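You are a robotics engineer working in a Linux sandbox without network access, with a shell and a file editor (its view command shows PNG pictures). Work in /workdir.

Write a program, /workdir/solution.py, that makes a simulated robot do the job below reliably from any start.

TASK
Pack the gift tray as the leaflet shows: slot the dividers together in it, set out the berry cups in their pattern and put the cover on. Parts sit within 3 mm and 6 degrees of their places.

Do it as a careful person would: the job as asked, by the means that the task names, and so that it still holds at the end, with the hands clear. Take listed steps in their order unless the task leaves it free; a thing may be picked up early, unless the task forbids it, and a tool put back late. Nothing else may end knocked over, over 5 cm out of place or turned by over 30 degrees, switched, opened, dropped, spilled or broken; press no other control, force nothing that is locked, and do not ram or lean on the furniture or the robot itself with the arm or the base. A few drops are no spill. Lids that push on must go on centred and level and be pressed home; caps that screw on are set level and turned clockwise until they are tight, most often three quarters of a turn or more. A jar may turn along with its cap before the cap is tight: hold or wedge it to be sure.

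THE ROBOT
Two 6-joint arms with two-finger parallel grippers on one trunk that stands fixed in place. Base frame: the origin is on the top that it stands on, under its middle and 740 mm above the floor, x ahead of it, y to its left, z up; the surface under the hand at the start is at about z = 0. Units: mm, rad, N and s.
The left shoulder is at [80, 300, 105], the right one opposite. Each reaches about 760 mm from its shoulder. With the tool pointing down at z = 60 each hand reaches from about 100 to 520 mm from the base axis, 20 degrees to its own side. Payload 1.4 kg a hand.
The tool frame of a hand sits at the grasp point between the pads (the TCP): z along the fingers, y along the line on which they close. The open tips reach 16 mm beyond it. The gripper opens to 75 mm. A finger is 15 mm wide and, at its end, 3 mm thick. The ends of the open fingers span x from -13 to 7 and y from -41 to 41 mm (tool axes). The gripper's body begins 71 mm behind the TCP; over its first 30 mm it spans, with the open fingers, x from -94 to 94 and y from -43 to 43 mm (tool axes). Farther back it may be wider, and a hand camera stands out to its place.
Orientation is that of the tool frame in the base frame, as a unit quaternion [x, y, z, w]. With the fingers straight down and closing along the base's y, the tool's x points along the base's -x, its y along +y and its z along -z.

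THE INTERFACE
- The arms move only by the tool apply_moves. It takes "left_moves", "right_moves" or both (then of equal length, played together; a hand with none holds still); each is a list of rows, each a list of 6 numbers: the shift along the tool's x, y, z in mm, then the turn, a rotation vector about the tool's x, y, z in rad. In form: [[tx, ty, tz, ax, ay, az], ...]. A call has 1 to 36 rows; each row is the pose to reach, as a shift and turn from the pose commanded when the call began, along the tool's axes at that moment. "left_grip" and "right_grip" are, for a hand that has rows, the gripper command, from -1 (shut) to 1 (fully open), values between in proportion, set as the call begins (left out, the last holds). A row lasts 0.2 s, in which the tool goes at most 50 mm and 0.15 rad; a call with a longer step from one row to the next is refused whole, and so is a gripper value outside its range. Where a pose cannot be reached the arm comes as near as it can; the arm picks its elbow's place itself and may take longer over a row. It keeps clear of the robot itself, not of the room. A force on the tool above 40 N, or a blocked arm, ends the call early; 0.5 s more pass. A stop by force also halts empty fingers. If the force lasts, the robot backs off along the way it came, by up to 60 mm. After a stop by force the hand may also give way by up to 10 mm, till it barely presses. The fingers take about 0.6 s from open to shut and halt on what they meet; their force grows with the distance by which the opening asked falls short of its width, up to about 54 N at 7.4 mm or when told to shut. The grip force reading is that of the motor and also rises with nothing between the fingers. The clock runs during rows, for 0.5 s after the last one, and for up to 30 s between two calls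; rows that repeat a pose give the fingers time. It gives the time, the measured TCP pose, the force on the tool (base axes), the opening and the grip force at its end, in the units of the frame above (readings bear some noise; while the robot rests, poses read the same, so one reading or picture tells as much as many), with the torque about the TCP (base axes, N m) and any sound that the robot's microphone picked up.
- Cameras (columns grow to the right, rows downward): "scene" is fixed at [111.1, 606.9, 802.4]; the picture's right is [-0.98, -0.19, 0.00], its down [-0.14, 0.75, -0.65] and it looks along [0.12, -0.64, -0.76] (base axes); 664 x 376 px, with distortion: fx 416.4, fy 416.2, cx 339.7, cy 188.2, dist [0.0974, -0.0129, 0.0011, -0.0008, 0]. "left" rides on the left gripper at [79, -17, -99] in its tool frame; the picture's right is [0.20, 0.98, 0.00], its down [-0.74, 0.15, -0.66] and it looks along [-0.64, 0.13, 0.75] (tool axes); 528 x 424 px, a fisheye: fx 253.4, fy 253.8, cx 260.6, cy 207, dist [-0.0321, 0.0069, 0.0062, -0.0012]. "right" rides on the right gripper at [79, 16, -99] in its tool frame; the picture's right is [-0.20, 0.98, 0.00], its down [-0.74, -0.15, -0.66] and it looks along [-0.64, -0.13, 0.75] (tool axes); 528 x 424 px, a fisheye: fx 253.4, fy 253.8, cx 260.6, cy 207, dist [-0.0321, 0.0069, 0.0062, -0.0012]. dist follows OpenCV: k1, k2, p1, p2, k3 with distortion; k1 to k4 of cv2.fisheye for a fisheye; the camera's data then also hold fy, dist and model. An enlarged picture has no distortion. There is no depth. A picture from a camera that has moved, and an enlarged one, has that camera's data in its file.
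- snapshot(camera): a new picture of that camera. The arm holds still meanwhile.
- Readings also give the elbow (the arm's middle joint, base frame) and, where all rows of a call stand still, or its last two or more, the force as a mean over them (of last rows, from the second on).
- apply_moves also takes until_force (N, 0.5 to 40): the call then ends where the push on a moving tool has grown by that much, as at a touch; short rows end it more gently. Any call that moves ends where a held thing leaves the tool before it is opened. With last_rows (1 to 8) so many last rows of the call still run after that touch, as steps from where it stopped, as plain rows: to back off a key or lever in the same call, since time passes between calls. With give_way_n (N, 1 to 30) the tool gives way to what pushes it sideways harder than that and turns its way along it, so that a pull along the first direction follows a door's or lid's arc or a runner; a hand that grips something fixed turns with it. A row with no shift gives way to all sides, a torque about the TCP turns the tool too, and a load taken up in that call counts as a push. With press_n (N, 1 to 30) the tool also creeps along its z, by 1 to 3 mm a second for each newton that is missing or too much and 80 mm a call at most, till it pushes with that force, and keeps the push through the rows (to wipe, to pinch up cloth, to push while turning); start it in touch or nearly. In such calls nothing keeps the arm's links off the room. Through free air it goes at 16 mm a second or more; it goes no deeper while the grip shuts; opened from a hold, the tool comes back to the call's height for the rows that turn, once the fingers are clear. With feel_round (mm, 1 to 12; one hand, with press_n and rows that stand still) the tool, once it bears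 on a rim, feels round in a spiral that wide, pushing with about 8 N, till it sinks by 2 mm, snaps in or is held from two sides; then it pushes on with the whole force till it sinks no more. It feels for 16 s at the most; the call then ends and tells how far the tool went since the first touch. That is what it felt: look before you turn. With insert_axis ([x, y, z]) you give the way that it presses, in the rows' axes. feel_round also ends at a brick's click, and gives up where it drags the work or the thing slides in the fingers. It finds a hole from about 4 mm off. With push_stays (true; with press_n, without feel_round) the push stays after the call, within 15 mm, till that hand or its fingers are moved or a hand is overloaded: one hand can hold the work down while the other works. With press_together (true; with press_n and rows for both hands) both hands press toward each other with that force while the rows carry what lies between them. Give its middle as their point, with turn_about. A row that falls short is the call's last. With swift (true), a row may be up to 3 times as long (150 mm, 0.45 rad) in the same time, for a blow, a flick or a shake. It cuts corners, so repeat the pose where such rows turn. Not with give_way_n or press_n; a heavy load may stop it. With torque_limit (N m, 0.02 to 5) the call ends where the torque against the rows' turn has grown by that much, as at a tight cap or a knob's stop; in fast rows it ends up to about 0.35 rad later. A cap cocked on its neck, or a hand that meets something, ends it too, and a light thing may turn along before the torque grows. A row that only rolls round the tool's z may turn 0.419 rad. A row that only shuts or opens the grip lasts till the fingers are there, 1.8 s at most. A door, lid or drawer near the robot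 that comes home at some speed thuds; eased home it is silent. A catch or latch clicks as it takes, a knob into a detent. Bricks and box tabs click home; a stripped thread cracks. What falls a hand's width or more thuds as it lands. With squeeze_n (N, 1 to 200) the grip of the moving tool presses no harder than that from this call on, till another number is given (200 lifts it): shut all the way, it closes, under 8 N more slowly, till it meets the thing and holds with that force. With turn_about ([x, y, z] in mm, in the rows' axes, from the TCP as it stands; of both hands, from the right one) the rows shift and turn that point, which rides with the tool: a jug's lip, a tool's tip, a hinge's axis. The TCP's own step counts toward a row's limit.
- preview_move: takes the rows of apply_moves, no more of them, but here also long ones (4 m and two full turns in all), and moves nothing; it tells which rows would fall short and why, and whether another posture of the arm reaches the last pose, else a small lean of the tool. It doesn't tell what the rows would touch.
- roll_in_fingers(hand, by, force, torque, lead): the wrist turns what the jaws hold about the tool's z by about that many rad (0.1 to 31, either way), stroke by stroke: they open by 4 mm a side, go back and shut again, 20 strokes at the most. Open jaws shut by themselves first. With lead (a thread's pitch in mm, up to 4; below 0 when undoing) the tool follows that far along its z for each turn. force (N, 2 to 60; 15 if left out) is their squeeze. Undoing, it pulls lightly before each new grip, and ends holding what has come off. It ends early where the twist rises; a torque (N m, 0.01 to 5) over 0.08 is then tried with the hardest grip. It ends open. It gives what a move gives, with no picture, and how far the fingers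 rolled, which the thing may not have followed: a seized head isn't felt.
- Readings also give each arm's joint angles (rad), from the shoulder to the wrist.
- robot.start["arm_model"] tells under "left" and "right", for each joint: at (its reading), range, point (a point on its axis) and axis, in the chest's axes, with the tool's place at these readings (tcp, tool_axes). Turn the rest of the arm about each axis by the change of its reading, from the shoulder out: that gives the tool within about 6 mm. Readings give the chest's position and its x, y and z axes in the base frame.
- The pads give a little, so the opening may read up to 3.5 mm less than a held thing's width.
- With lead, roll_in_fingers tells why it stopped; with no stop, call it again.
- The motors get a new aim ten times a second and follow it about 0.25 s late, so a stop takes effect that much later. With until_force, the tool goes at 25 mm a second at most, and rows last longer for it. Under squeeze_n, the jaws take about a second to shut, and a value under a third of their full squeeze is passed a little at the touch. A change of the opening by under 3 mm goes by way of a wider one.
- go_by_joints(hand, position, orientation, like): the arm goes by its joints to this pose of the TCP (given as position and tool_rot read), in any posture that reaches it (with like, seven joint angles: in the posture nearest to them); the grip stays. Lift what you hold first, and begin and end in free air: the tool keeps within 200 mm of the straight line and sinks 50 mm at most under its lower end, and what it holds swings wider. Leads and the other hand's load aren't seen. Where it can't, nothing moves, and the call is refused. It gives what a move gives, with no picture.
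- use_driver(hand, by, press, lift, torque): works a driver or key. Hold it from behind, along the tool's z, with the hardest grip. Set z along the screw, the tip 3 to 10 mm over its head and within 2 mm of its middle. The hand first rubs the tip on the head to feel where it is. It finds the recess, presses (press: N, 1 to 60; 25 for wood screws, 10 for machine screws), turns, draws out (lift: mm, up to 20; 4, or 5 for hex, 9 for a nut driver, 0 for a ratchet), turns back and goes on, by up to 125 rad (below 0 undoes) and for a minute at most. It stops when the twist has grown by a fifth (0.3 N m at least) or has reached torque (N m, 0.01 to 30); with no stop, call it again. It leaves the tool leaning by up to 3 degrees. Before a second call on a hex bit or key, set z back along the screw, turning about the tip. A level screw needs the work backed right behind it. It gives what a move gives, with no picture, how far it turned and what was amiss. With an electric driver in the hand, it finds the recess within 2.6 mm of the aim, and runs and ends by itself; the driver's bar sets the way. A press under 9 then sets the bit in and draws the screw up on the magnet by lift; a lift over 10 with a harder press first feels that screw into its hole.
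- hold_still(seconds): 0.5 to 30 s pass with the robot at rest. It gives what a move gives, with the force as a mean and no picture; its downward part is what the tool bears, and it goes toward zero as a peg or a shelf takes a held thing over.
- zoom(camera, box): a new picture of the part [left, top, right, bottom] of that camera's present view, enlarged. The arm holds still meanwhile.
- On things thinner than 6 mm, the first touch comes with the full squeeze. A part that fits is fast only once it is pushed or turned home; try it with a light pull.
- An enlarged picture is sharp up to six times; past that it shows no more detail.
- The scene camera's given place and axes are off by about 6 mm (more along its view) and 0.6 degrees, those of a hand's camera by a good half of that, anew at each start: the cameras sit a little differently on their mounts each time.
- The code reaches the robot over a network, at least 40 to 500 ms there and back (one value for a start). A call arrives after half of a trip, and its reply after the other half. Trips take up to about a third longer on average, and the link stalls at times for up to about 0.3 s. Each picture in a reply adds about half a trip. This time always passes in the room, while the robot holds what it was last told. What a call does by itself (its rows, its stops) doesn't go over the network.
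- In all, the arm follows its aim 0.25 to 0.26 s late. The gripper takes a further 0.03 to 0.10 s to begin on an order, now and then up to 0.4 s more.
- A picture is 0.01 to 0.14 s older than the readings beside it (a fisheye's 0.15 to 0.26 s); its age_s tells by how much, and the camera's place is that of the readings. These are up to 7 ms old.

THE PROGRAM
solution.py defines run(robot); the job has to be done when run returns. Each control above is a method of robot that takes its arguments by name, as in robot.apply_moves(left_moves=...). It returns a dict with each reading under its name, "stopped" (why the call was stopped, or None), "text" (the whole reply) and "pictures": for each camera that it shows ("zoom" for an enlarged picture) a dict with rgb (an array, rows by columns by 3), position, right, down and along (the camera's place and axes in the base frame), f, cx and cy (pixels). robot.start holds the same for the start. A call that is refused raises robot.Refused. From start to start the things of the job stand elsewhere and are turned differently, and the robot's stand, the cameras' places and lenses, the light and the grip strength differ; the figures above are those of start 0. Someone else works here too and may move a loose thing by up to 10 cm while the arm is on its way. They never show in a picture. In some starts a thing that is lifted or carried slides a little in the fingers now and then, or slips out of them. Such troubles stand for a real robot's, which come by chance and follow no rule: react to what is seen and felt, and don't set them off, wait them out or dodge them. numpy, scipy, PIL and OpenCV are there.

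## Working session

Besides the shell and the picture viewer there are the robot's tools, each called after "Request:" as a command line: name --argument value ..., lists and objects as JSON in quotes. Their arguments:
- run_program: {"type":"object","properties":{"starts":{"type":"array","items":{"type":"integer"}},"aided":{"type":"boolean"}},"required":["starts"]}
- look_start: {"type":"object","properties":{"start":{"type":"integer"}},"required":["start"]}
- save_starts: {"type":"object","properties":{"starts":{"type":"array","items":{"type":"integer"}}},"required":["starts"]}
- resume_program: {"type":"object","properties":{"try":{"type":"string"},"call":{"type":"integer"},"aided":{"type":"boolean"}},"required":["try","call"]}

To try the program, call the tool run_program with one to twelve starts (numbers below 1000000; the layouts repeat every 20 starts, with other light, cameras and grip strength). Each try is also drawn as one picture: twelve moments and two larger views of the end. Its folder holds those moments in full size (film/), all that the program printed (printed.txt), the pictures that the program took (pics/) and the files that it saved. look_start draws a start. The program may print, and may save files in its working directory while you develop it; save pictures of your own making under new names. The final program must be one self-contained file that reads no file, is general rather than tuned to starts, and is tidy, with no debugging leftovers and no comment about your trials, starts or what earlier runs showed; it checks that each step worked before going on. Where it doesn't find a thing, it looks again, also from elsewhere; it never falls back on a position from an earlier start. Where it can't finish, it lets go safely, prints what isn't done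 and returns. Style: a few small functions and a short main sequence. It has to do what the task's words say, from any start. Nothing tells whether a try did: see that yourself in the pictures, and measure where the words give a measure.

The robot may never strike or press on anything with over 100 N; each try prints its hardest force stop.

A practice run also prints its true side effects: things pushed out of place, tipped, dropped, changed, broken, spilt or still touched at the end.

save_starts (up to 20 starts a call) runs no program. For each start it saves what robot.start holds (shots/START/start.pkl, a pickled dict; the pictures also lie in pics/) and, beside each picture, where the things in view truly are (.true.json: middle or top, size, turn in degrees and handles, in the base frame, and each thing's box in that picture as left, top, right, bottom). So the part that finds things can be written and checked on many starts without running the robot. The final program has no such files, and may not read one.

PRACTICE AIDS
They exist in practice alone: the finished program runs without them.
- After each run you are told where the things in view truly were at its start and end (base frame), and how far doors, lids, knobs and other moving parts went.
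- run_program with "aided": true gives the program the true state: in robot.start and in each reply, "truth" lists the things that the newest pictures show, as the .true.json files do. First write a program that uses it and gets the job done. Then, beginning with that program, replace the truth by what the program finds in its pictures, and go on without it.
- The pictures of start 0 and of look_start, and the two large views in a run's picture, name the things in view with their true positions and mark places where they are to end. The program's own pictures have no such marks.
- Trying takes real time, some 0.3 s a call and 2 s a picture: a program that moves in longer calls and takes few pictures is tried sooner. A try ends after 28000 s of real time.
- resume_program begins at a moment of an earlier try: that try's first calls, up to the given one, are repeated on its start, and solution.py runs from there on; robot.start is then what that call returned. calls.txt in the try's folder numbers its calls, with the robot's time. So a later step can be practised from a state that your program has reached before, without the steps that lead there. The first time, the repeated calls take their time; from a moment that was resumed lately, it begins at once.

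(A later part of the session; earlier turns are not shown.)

```bash
cd /workdir; wc -l src/*.py; ls runs | tail -30
```

```text
  110 src/a_geometry.py
  252 src/b_picture.py
  196 src/c_arm.py
  327 src/d_parts.py
  144 src/e_bench.py
  558 src/f_steps.py
 1587 total
025_start63
025_start68
025_start70
025_start73
025_start77
025_start78
026_start100
026_start101
026_start102
026_start105
026_start106
026_start107
026_start108
026_start109
026_start112
026_start116
026_start118
026_start119
027_start1001
027_start1005
027_start1006
027_start1009
027_start1013
027_start1016
027_start1019
027_start1020
027_start128
027_start148
027_start168
027_start188
```

```bash
cd /workdir; cat src/a_geometry.py src/b_picture.py
```

```text
"""Packs the berry gift tray: gold dividers, white dividers, berry cups, cover.

Everything is reckoned in the board's frame: origin on the table under the tray's usual place,
x away from the robot, y to its left, z up; mm and rad. The joint readings are some degrees
off, so each picture of a hand camera is matched to the tray and its board, which corrects
a model of the arm. Parts are measured in the same pictures, before, in and after the grip.
"""
import contextlib
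import copy
import itertools

import cv2
import numpy as np
from numpy.linalg import inv, norm
from scipy.linalg import block_diag
from scipy.spatial.transform import Rotation

# The kit.
BOARD_Z, FLOOR_Z, RIM_Z = 12.0, 17.0, 45.0
BOARD = ((-115, -370, 0), (215, 370, BOARD_Z))
MAT = ((-112, -367.5, 0), (212.5, 367.5, BOARD_Z))
TRAY = [((-97, -97, BOARD_Z), (97, 97, FLOOR_Z)),
        ((-87, -87, FLOOR_Z), (-85, 87, RIM_Z)), ((85, -87, FLOOR_Z), (87, 87, RIM_Z)),
        ((-87, -87, FLOOR_Z), (87, -85, RIM_Z)), ((-87, 85, FLOOR_Z), (87, 87, RIM_Z))]
HOLDERS = [(-75, 255), (-30, 255), (140, 0), (185, 0)]
HOLDER_BLOCKS = [((x - 9.3, y + end - 8, BOARD_Z), (x + 9.3, y + end + 8, BOARD_Z + 12)) for x, y in HOLDERS for end in (-62, 62)]
PITCH = 57.0


class Failed(Exception):
    """A step that did not work."""


# ---------------------------------------------------------------- geometry

def pose(shift=(0, 0, 0), turn=(0, 0, 0)):
    """4 x 4 transforms from shifts and rotation vectors."""
    shift, turn = np.broadcast_arrays(np.array(shift, float), np.array(turn, float))
    out = np.zeros(shift.shape[:-1] + (4, 4))
    out[..., :3, :3] = Rotation.from_rotvec(turn.reshape(-1, 3).copy()).as_matrix().reshape(out.shape[:-2] + (3, 3))
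    out[..., :3, 3], out[..., 3, 3] = shift, 1
    return out


def pose6(x):
    return pose(x[..., :3], x[..., 3:])


def vector6(transform):
    """The inverse of pose6."""
    turn = Rotation.from_matrix(transform[..., :3, :3].reshape(-1, 3, 3)).as_rotvec()
    return np.concatenate([transform[..., :3, 3], turn.reshape(transform.shape[:-2] + (3,))], -1)


def about(axis, degrees):
    return pose(turn=np.radians(degrees) * np.eye(3)["xyz".index(axis)])


def turns(axis, degrees):
    return np.array([about(axis, angle) for angle in degrees])


def pairs(first, second):
    """Every transform of one list followed by every one of another."""
    return (np.array(first)[:, None] @ np.array(second)).reshape(-1, 4, 4)


def moved(transform, points):
    return np.asarray(points, float) @ transform[..., :3, :3].swapaxes(-1, -2) + transform[..., None, :3, 3]


def unit(v):
    return v / (norm(v, axis=-1, keepdims=True) + 1e-12)


def raised(transform, height):
    return pose((0, 0, height)) @ transform


def gap(goal, now):
    """Shift and turn from one pose to another, in the board's axes."""
    turn = vector6(goal @ inv(now))[..., 3:]
    return np.concatenate([goal[..., :3, 3] - now[..., :3, 3], turn], -1)


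def lean(transform):
    """Degrees between the pose's z and the vertical."""
    return np.degrees(np.arccos(np.clip(transform[2, 2], -1, 1)))


def spread(shift, degrees):
    """Covariance of a pose from its standard deviations."""
    return np.diag(np.r_[np.broadcast_to(shift, 3), np.radians(np.broadcast_to(degrees, 3))] ** 2 + 1e-12)


def block(low, high, rounding=0.0, frame=np.eye(4)):
    """A rounded box: its pose, its half size and the radius that is added all round."""
    return frame @ pose(np.add(low, high) / 2), np.subtract(high, low) / 2, rounding


def rod(start, end, radius):
    across = np.cross((0, 0, 1), end - start)
    return block((0, 0, 0), (0, 0, norm(end - start)), radius, pose(start, unit(across) * np.arctan2(norm(across), (end - start)[2])))


def corners(frame, half, rounding):
    return moved(frame, (half + rounding) * list(itertools.product((-1, 1), repeat=3)))


DOWN = about("y", 180)


# ---------------------------------------------------------------- pictures

TEAL, PURPLE, WOOD, WHITE, PINK, DARK, LEAF, RED, RIBBON, BLACK, OTHER = (1 << k for k in range(11))
GOLD, ANY = WOOD | DARK, (1 << 11) - 1
NO_MATCHES = np.zeros((0, 3)), np.zeros((0, 2)), np.zeros(0), 8


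def colour_labels(red, blue, light, milky):
    """One colour bit a pixel, from log(R/G), log(B/G) and the brightness. Through the milky cover, colours are faint."""
    neutral = (abs(red - 0.02) < 0.14) & (abs(blue + 0.04) < 0.15)
    around = cv2.morphologyEx(cv2.blur(light, (15, 15)), cv2.MORPH_CLOSE, np.ones((121, 121)))
    rules = [(BLACK, (light < 14) | (neutral & (light < 56))),
             (TEAL, (red < (-0.03 if milky else -0.13)) & (blue > -0.22)),
             (PURPLE, (blue > 0.22) & (red > 0.05) & (blue > red - 0.1) | milky & (blue > 0.01) & (red < 0.15)),
             (RIBBON, (red > 0.48) & (blue > 0.08)),
             (RED, red > 0.7),
             (LEAF, (red < 0.03) & (blue < -0.33)),
             (WHITE, neutral),
             (PINK, (red > 0.15) & (blue > -0.1)),
             (DARK, (red > 0.12) & (light < around * np.clip(0.58 + 2.5 * (red + blue), 0.25, 0.8))),
             (WOOD, blue < -0.18)]
    return np.select([rule for _, rule in rules], [label for label, _ in rules], OTHER).astype(np.uint16)


def no_cast():
    return np.array([0, 0, 100.0])


class Picture:
    """A picture with its lens and colour labels. The camera's colour cast shows on the mat, the least red thing; cast sums it up."""

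    def __init__(self, data, cast=None, milky=False):
        self.focal = np.array([data["f"], data.get("fy", data["f"])])
        self.centre = np.array([data["cx"], data["cy"]])
        self.fisheye = data.get("model") == "fisheye"
        self.bend = np.r_[1, data.get("dist", [0, 0])[:4 if self.fisheye else 2]][::-1]
        self.camera = pose(data["position"], Rotation.from_matrix(np.c_[data["right"], data["down"], data["along"]]).as_rotvec())
        self.rgb = cv2.GaussianBlur(data["rgb"].astype(np.float32), (0, 0), 0.6)
        logs, light = np.log(self.rgb + 4), self.rgb.mean(2)
        red, blue = logs[..., 0] - logs[..., 1], logs[..., 2] - logs[..., 1]
        cast, plain = no_cast() if cast is None else cast, (abs(blue) < 0.3) & (light > 45)
        mat = plain & (red < min(np.percentile(np.r_[red[plain], 0], 2) + 0.1, (cast[0] + 16) / cast[2] - 0.14))
        if mat.sum() > 500 and not milky:
            cast += mat.sum() * np.array([np.median(red[mat]) + 0.24, np.median(blue[mat]), 1])
        self.labels = colour_labels(red - cast[0] / cast[2], blue - cast[1] / cast[2], light, milky)
        self.hidden = cv2.dilate((cv2.blur(light, (5, 5)) < 5).astype(np.uint8), np.ones((7, 7)))

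    def pixels(self, points):
        """Where points, given in the camera's frame, appear."""
        across = np.hypot(points[..., 0], points[..., 1]) + 1e-9
        angle = np.arctan2(across, points[..., 2])
        radius = np.minimum(angle, 1.7) if self.fisheye else np.tan(np.minimum(angle, 1.0))
        return points[..., :2] * (radius * np.polyval(self.bend, radius ** 2) / across)[..., None] * self.focal + self.centre

    def rays(self, pixels):
        flat = (pixels - self.centre) / self.focal
        radius = bent = norm(flat, axis=-1, keepdims=True)
        for _ in range(6):
            radius = bent / np.polyval(self.bend, radius ** 2)
        angle = radius if self.fisheye else np.arctan(radius)
        return np.concatenate([unit(flat) * np.sin(angle), np.cos(angle)], -1)

    def labels_at(self, pixels):
        """The labels at these pixels; 0 outside the picture and behind the gripper."""
        last = np.array(self.labels.shape[::-1]) - 1
        u, v = np.moveaxis(np.clip(np.rint(pixels), 0, last).astype(int), -1, 0)
        return self.labels[v, u] * (((pixels >= 1) & (pixels < last)).all(-1) & (self.hidden[v, u] == 0))

    def labels_on(self, points):
        return self.labels_at(self.pixels(moved(inv(self.camera), points)))

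    def hide(self, points, margin):
        """Marks the pixels that a convex body with these corners, given in the camera's frame, covers."""
        hull = cv2.convexHull(np.rint(self.pixels(points)).astype(np.int32))
        cv2.fillConvexPoly(self.hidden, hull, 1)
        cv2.polylines(self.hidden, [hull], True, 1, margin)

    def without(self, blocks):
        """The same picture with these blocks hidden."""
        picture = copy.copy(self)
        picture.hidden = self.hidden.copy()
        for known in blocks:
            picture.hide(moved(inv(self.camera), corners(*known)), 7)
        return picture

    def edges(self, pixels, normals, inner, outer, reach, by_light):
        """How far along each normal the colour turns from inner to outer, or NaN."""
        steps = np.arange(-reach - 5, reach + 5.1, 0.5)
        lines = (pixels[:, None] + steps[:, None] * normals[:, None]).astype(np.float32)
        side = (normals[:, None, ::-1] * (1, -1)).astype(np.float32)
        rgb = sum(cv2.remap(self.rgb, lines + s * side, None, cv2.INTER_LINEAR, borderMode=cv2.BORDER_REPLICATE) for s in (-1, 1)) / 2
        labels, at = self.labels_at(lines), np.arange(10, len(steps) - 10)
        slope = rgb[:, at + 1] - rgb[:, at - 1]
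        light = slope @ (0.3, 0.59, 0.11)
        hue = np.hypot(slope[..., 0] - slope[..., 1], slope[..., 2] - slope[..., 1])
        alike = (inner == outer)[:, None]
        strength = np.where(alike, -light, np.hypot(hue, by_light * light))
        before, after = (np.bitwise_or.reduce([labels[:, at + s * k] for k in range(2, 9)]) for s in (-1, 1))
        fits = (before & inner[:, None] > 0) & (after & outer[:, None] > 0) & (labels[:, at - 3] > 0) & (labels[:, at + 3] > 0)
        fits &= alike | (labels[:, at + 7] & inner[:, None] == 0) & (labels[:, at - 4] & outer[:, None] & ~inner[:, None] & (TEAL | PURPLE) == 0)
        peak = (strength >= np.roll(strength, 1, 1)) & (strength >= np.roll(strength, -1, 1)) & (strength > 3)
        score = (fits & peak) * strength * np.exp(-0.5 * (steps[at] / reach) ** 2)
        best, row = score[:, 1:-1].argmax(1) + 1, np.arange(len(pixels))
        a, b, c = (strength[row, best + k] for k in (-1, 0, 1))
        offset = steps[at[best]] + 0.5 * np.clip((a - c) / (2 * (a - 2 * b + c) - 1e-9), -0.5, 0.5)
        return np.where(score[row, best] > 0, offset, np.nan)


class Outlined:
    """A shape that is matched by the edges along its outline."""

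    def matches(self, picture, seen, reach):
        """Its points, directions in the picture and where along these the points were found; and how many were sought."""
        points, normals, inner, outer = self.outline(picture, seen)
        if reach > 3:
            points, normals, inner, outer = (a[inner & outer != PURPLE] for a in (points, normals, inner, outer))
        if len(points) < 8:
            return NO_MATCHES
        pixels = picture.pixels(moved(seen, points))
        places = (pixels * normals).sum(1) + picture.edges(pixels, normals, inner, outer, reach, self.by_light)
        found = ~np.isnan(places)
        return points[found], normals[found], places[found], len(points)


class Boxes(Outlined):
    """A thing made of coloured boxes (low corner, high corner, colour), seen against a background colour."""

    def __init__(self, boxes, background, by_light=0.0, spacing=3.0):
        self.low, self.high, self.colour = (np.array(column) for column in zip(*boxes))
        self.background, self.by_light = background, by_light
        points, along = [], []
        for low, high, axis in ((*box[:2], axis) for box in boxes for axis in range(3)):
            choices = [(low[k], high[k]) for k in range(3)]
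            length = high[axis] - low[axis]
            if length > 8:
                choices[axis] = np.linspace(low[axis] + 3, high[axis] - 3, int(length / spacing))
                points += itertools.product(*choices)
                along += [np.eye(3)[axis]] * (len(points) - len(along))
        self.points, self.along = np.array(points, float), np.array(along)

    def first_hit(self, eye, rays):
        """Distance, colour and whether it is a top face, for each ray."""
        with np.errstate(divide="ignore", invalid="ignore"):
            ends = np.array([(corner - eye) / rays[:, None] for corner in (self.low, self.high)])
        enter, leave = ends.min(0), ends.max(0).min(2)
        distance = np.where((enter.max(2) <= leave) & (leave > 0), enter.max(2), np.inf)
        row, box = np.arange(len(rays)), distance.argmin(1)
        distance, top = distance[row, box], enter[row, box].argmax(1) == 2
        missed = np.isinf(distance) | (self.colour[box] == TEAL) & ~top
        return distance, np.where(missed, self.background, self.colour[box]), top

    def outline(self, picture, seen):
        """Edge points in view, their normals in the picture and the colours on both sides."""
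        eye = inv(seen)[:3, 3]
        keep = picture.labels_at(picture.pixels(moved(seen, self.points))) > 0
        keep[keep] = self.first_hit(eye, unit(self.points[keep] - eye))[0] > norm(self.points[keep] - eye, axis=1) - 0.3
        points = self.points[keep]
        pixels = picture.pixels(moved(seen, points))
        normals = unit(picture.pixels(moved(seen, points + 0.3 * self.along[keep])) - pixels)[:, ::-1] * (1, -1)
        (_, inner, top), (_, outer, outer_top) = (self.first_hit(eye, picture.rays(pixels + s * normals) @ seen[:3, :3]) for s in (-1.2, 1.2))
        flip = np.where(inner == outer, outer_top, inner == self.background)
        keep = (inner != outer) | (inner == PURPLE) & (top != outer_top)
        normals[flip] *= -1
        return points[keep], normals[keep], np.where(flip, outer, inner)[keep], np.where(flip, inner, outer)[keep]


def fit(views, mean, cov, reaches):
    """Finds the parameters, with this prior, at which shapes match pictures. A view is a picture, a shape and a
    function from parameters to its pose in the camera. Returns them, their covariance and each view's matched share."""
    x, nudges, prior = np.array(mean, float), np.sqrt(np.diag(cov)) * 1e-3, inv(cov)
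    for reach in reaches:
        matches = [shape.matches(picture, seen_at(x), reach) for picture, shape, seen_at in views]
        for scale in np.maximum(reach / np.array([2.5, 4, 6]), 0.55):
            trials = x + np.vstack([0 * x, np.diag(nudges)])
            by_view = [(picture.pixels(moved(seen_at(trials), points)) * normals).sum(-1) - places
                       for (picture, _, seen_at), (points, normals, places, _) in zip(views, matches)]
            misses = np.hstack(by_view)
            slopes, weights = ((misses[1:] - misses[0]) / nudges[:, None]).T, 0.25 / (scale ** 2 + misses[0] ** 2)
            information = prior + slopes.T @ (slopes * weights[:, None])
            x = x - np.linalg.solve(information, slopes.T @ (weights * misses[0]) + prior @ (x - mean))
    return x, inv(information), [(abs(misses[0]) < 1.2).sum() / match[3] for misses, match in zip(by_view, matches)]


def fit_pose(pictures, shapes, guess, frame, cov, reaches):
    """A thing's pose in the board's frame, from a guess whose covariance is given in another frame; and the matched shares."""
    def seen_in(picture):
        before, after = inv(picture.camera) @ frame, inv(frame) @ guess
        return lambda x: before @ pose6(x) @ after
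    x, _, shares = fit([(picture, shape, seen_in(picture)) for picture in pictures for shape in shapes], np.zeros(6), cov, reaches)
    return frame @ pose6(x) @ inv(frame) @ guess, shares


LANDMARKS = Boxes([(*MAT, TEAL)] + [(*box, GOLD) for box in HOLDER_BLOCKS], WOOD)


class Fingertips(Outlined):
    """The outline of both fingertips at an opening, in the tool's frame."""
    by_light = 1.0
    LINES = [((6.8, 1.8, 14), (6.6, 5.6, -6), 16), ((4, 0, 16.2), (-4, 0, 16.1), 5),
             ((-7.3, 0, 14), (-19.9, 0, 0), 10), ((5.2, 1, 16.9), (5.2, 2, 16.9), 4)]

    def __init__(self, width):
        points = np.vstack([np.linspace(a, b, n) for a, b, n in self.LINES])
        ahead = points + np.vstack([np.tile(np.subtract(b, a) * 0.01, (n, 1)) for a, b, n in self.LINES])
        self.points, self.ahead, self.inside = (np.vstack([(p + (0, width / 2, 0)) * (1, s, 1) for s in (-1, 1)])
                                                for p in (points, ahead, np.tile((2.0, 1, 2), (len(points), 1))))

    def outline(self, picture, seen):
        pixels, ahead, inside = (picture.pixels(moved(seen, p)) for p in (self.points, self.ahead, self.inside))
        normals = unit(ahead - pixels)[:, ::-1] * (1, -1)
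        normals *= np.sign(((inside - pixels) * normals).sum(1))[:, None]
        return self.points, normals, np.full(len(pixels), ANY), np.full(len(pixels), ANY)


def hide_gripper(picture, lens, width):
    """Marks the pixels that the fingers and the gripper's body cover."""
    tip = [(6.8, 2, 16), (5, 0, 16.5), (-5.5, 0, 16), (-5.5, 2, 16), (6.8, 7, -14), (-30, 0, -14), (6.8, 0, -14)]
    root = tip[4:] + [(10, 0, -66), (10, 27, -66), (-45, 0, -40), (-45, 12, -40)]
    parts = [(np.array(part) + (0, width / 2, 0)) * (1, s, 1) for part in (tip, root) for s in (-1, 1)]
    parts.append([(12, y, -66) for y in range(-70, 71, 10)] + [(0, -70, -150), (0, 70, -150)])
    for part in parts:
        picture.hide(moved(inv(lens), part), 3)


def plane(xs, ys, z):
    return np.stack(np.meshgrid(xs, ys, [z], indexing="ij"), -1)[:, :, 0].astype(float)


def best_match(grid, maps, pattern, size, yaws):
    """Slides and turns a pattern (weights for each map, by x and y) over maps of a grid. Returns its best score and pose."""
    steps = np.arange(-size, size + 1) * (grid[0, 1, 1] - grid[0, 0, 1])
    best = (0, None)
    for yaw in yaws:
        x, y, _ = np.moveaxis(plane(steps, steps, 0) @ about("z", yaw)[:3, :3], -1, 0)
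        score = sum(cv2.filter2D(seen.astype(np.float32), -1, weights, borderType=cv2.BORDER_CONSTANT) for seen, weights in zip(maps, pattern(x, y)))
        if score.max() > best[0]:
            best = (score.max(), pose(grid.reshape(-1, 3)[score.argmax()] * (1, 1, 0)) @ about("z", yaw))
    return best


def find_tray(pictures):
    """The tray's pose in the base frame, roughly: where a purple square lies on the teal mat."""
    def pattern(x, y):
        tray = np.maximum(abs(x), abs(y)) < 94
        mat = (x > MAT[0][0]) & (x < MAT[1][0]) & (abs(y) < MAT[1][1]) & ~tray
        return 3.0 * tray - mat, mat - 2.0 * tray, -1.0 * (mat | tray)
    grid = plane(range(-150, 750, 6), range(-900, 900, 6), 22)
    labels = np.array([p.labels_on(grid) for p in pictures])
    score, place = best_match(grid, [(labels == colour).any(0) for colour in (PURPLE, TEAL, WOOD)], pattern, 75, range(-30, 31, 3))
    return place if score > 1200 else None
```

```bash
cd /workdir; cat src/c_arm.py
```

```text
# ---------------------------------------------------------------- arms

SIDES, JOINTS = ("left", "right"), [0, 1, 3, 4, 5, 6]
FOLDED = (-0.3, 1.9, 1.35, np.pi / 2, 0)
FRICTION = np.array([5, 12, 10, 8, 7, 8]) / 1000
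STAND, OFFSET, SAG, PLAY, LOCAL, TOOL = (slice(k, k + 6) for k in range(0, 36, 6))
DOUBT = np.concatenate([(25, 25, 3, 0.01, 0.01, 0.06), [0.05] * 6, [0.02] * 6, [0.002] * 6, [0.002] * 6, [1.5] * 3, [0.005] * 3])


class Arm:
    """One arm: its corrected kinematics, its camera and its moves."""

    def __init__(self, robot, side, stand):
        self.robot, self.side, self.stand = robot, side, stand
        model = {key: np.array(value, float) for key, value in robot.start["arm_model"][side].items()}
        chest = robot.start["chest position"]
        self.zero, self.limits = model["at"][JOINTS], model["range"][JOINTS].T + [[0.04], [-0.04]]
        self.axes, self.pivots = unit(model["axis"][JOINTS]), model["point"][JOINTS] + chest
        self.twists = np.zeros((6, 4, 4))
        self.twists[:, :3, :3], self.twists[:, :3, 3] = np.cross(np.eye(3), self.axes[:, None]), np.cross(self.pivots, self.axes)
        self.end = pose(model["tcp"] + chest, Rotation.from_matrix(model["tool_axes"].T).as_rotvec())
        self.errors, self.cov = np.zeros(36), np.diag(DOUBT ** 2)
        self.joints, self.slack, self.droop = self.zero, np.zeros(6), np.zeros(6)
        self.aim = self.partner = self.load = self.hold = None
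        self.note(robot.start)
        picture, self.cast = Picture(robot.start["pictures"][side]), no_cast()
        self.lens = inv(self.reading) @ picture.camera
        self.find_fingertips(picture, spread(3.5, 0.35), (18, 10, 6, 3, 2))

    def find_fingertips(self, picture, cov, reaches):
        """Corrects the camera's place on the gripper."""
        x, _, shares = fit([(picture, Fingertips(self.width), lambda x: inv(self.lens @ pose6(x)))], np.zeros(6), cov, reaches)
        if shares[0] > 0.6:
            self.lens = self.lens @ pose6(x)

    def chain(self, joints):
        """The tool, the joints' axes and their pivots in the base frame, as the readings have it."""
        turns = (joints - self.zero)[..., None, None]
        steps = np.eye(4) + np.sin(turns) * self.twists + (1 - np.cos(turns)) * (self.twists @ self.twists)
        links = np.stack(list(itertools.accumulate(np.moveaxis(steps, -3, 0), np.matmul)), -3)
        axes, pivots = (np.einsum("...kij,kj->...ki", links[..., :3, :3], v) for v in (self.axes, self.pivots))
        return links[..., 5, :, :] @ self.end, axes, pivots + links[..., :3, 3]

    def truly(self, joints, errors=None):
        """The same in the board's frame, as they truly lie."""
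        errors = self.errors if errors is None else errors
        tool, axes, pivots = self.chain(joints)
        lever = (tool[..., :3, 3] - 110 * tool[..., :3, 2])[..., None, :] - pivots
        weight = np.cross(axes, lever)[..., 2] / 300
        tool, axes, pivots = self.chain(joints + errors[..., OFFSET] + errors[..., LOCAL]
                                        + errors[..., SAG] * weight + errors[..., PLAY] * self.slack)
        stand = pose6(errors[..., STAND]) @ self.stand
        return stand @ tool @ pose6(errors[..., TOOL]), axes @ stand[..., :3, :3].swapaxes(-1, -2), moved(stand, pivots)

    @property
    def tool(self):
        return self.truly(self.joints)[0]

    @property
    def offers(self):
        """Whether it holds a part that the other hand has to take over."""
        return self.load is not None and self.hold is Strip.BY_EDGES

    def shoulder(self):
        return self.truly(self.joints)[2][0]

    def way_out(self, tool):
        """The way up from a tool pose, which slants outward where the shoulder overhangs."""
        out = (tool[..., :3, 3] - self.shoulder()) * (1, 1, 0)
        return (0, 0, 1) + 0.7 * unit(out) * (norm(out, axis=-1, keepdims=True) < 115)

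    def backed(self, tool, distance):
        """A tool pose drawn back, as nearly that way as the plane of its pads allows."""
        way, across = self.way_out(tool), tool[..., :3, 1]
        return pose(distance * unit(way - across * (way * across).sum(-1, keepdims=True))) @ tool

    def solve(self, goals, seed=None):
        """Postures that bring the tool to these poses, and how far each falls short. The turn gives way first."""
        if seed is None:
            x, y, _ = (moved(inv(self.stand), goals[:, :3, 3]) - self.pivots[0]).T
            seed = np.c_[np.arctan2(y, x) * self.axes[0, 2], np.tile((0.4, 1.2, 1.2, np.pi / 2, 0), (len(goals), 1))]
        joints, weights = seed + np.zeros((len(goals), 6)), np.repeat([1, 60], 3)
        for _ in range(14):
            tool, axes, pivots = self.truly(joints)
            miss = gap(goals, tool) * weights
            if abs(miss).max() < 0.02:
                break
            slopes = np.concatenate([np.cross(axes, tool[:, None, :3, 3] - pivots), axes], -1) * weights
            for _ in range(2):
                step = np.linalg.solve(slopes @ slopes.swapaxes(1, 2) + 20 * np.eye(6), slopes @ miss[..., None])[..., 0]
                slopes[(joints <= self.limits[0]) & (step < 0) | (joints >= self.limits[1]) & (step > 0)] = 0
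            joints = np.clip(joints + step / np.maximum(1, abs(step).max(1, keepdims=True) / 0.5), *self.limits)
        return joints, norm(miss, axis=1)

    def note(self, reply):
        """Takes in the readings of a reply."""
        joints = np.array(reply[self.side + "_joint angles"])[JOINTS]
        change, self.joints = joints - self.joints, joints
        self.slack = np.clip(self.slack + change / 0.003, -1, 1)
        keep = np.ones(36)
        keep[LOCAL] = np.exp(-abs(change) / 0.5 - 0.01)
        self.errors = self.errors * keep
        self.cov = self.cov * np.outer(keep, keep) + np.diag(DOUBT ** 2 * (1 - keep ** 2))
        self.width = reply[self.side + "_width"]
        self.reading = pose(reply[self.side + "_position"], Rotation.from_quat(reply[self.side + "_tool_rot"]).as_rotvec())

    def look(self, tray, milky):
        """Takes a picture and corrects the arm's model by the board and the tray in it. Returns it and the tray's place."""
        picture, place = Picture(self.robot.snapshot(camera=self.side)["pictures"][self.side], self.cast, milky), tray.place
        hide_gripper(picture, self.lens, self.width)

        def board_seen(x):
            return inv(self.truly(self.joints, x[..., :36])[0] @ self.lens)
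        views = [(picture, LANDMARKS, board_seen), (picture, tray.shapes[0], lambda x: board_seen(x) @ tray.place @ pose6(x[..., 36:]))]
        mean, doubt = np.r_[self.errors, np.zeros(6)], block_diag(self.cov, tray.DRIFT)
        for reaches in ((6, 3, 2), (20, 12, 6, 3, 2), (60, 40, 20, 12, 6, 3, 2))[int(self.cov[0, 0] == DOUBT[0] ** 2) * 2:]:
            x, cov, shares = fit(views, mean, doubt, reaches)
            picture.shares = np.multiply(shares, 1.8 if milky else 1)
            if sum(picture.shares) > 0.35 * np.count_nonzero(picture.shares) > 0 and (x - mean) @ np.linalg.solve(doubt, x - mean) < 70:
                self.errors, self.cov, place = x[:36], cov[:36, :36], place @ pose6(x[36:])
                break
        else:
            picture.shares = [0, 0]
        picture.camera = self.tool @ self.lens
        return picture, place

    def play(self, rows, **options):
        """Sends rows in calls of at most 36. Tells whether they all ran."""
        if self.aim is None:
            self.aim, here = self.joints, self.chain(self.joints)[0]
            with contextlib.suppress(self.robot.Refused):
                self.robot.go_by_joints(hand=self.side, position=here[:3, 3].tolist(),
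                                        orientation=Rotation.from_matrix(here[:3, :3]).as_quat().tolist())
        aims = self.paced([self.aim, *rows], 48, 0.145)
        for first in range(0, len(aims), 36):
            batch = np.array(aims[first:first + 36])
            moves = vector6(inv(self.chain(self.aim)[0]) @ self.chain(batch)[0])
            reply = self.robot.apply_moves(**{self.side + "_moves": moves.tolist()}, **options)
            self.note(reply)
            self.aim = batch[-1]
            if reply["stopped"] or "out of reach" in reply["text"]:
                self.aim = self.partner.aim = None
                return False
        return True

    def paced(self, postures, step, turn):
        """The way through these postures in rows of at most this step and turn."""
        rows = []
        for a, b in zip(postures, postures[1:]):
            tools = self.chain(np.linspace(a, b, 9))[0]
            strides = 8 * norm(gap(tools[1:], tools[:-1]).reshape(8, 2, 3), axis=2) / (step, turn)
            rows += list(np.linspace(a, b, int(strides.max()) + 2)[1:])
        return rows

    def follow(self, postures):
        """Moves through postures. The aim leads each joint by its friction, and lets that lead go at the end."""
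        reached, lead, rows = self.joints, 0, []
        for row in self.paced([self.joints, *postures], 35, 0.12):
            moving = abs(row - reached) > 0.0012
            lead = np.where(moving, np.sign(row - reached) * FRICTION, lead)
            reached = np.where(moving, row, reached)
            rows.append(reached + lead)
        return self.play(np.array([*rows, rows[-1], reached]) + self.droop)

    def glide(self, goal, step=10, sway=None):
        """Moves the tool along a straight line, or in a zigzag that sways by this shift to either side of it."""
        start = self.tool
        shift, turn = gap(goal, start).reshape(2, 3)
        shares = np.linspace(0, 1, int(max(norm(shift) / step, norm(turn) / 0.06)) + 2)[1:, None]
        line = pose(start[:3, 3] + shares * shift, shares * turn) @ pose(turn=vector6(start)[3:])
        if np.any(sway):
            line[:-1, :3, 3] += np.outer((-1) ** np.arange(len(line) - 1), sway)
            line = np.repeat(line, 2, 0)
        return self.follow(self.solve(line, self.joints)[0])

    def off_by(self, goal, lever):
        """How far the tool is from a pose; turns count by this lever."""
        return norm(gap(goal, self.tool) * (1, 1, 0.5, lever / 2, lever / 2, lever))

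    def settle(self, goal, within, lever=40):
        """Glides to a pose and trims till the tool is there, learning how far the joints droop. Tells whether it got near."""
        for trim in range(5):
            miss = self.off_by(goal, lever)
            if miss < within or miss > 6 and trim > 1 or not self.glide(goal):
                break
            self.droop = np.clip(0.6 * self.droop + 0.4 * (self.aim - self.joints), -0.015, 0.015)
        return self.off_by(goal, lever) < within + 2.5

    def grip(self, width, squeeze=200):
        """Sets the opening. A stop halts the fingers, so they are told again."""
        for _ in range(2):
            if self.play([self.joints if self.aim is None else self.aim], squeeze_n=squeeze,
                         **{self.side + "_grip": float(np.clip(width / 37.5 - 1, -1, 1))}):
                break
```

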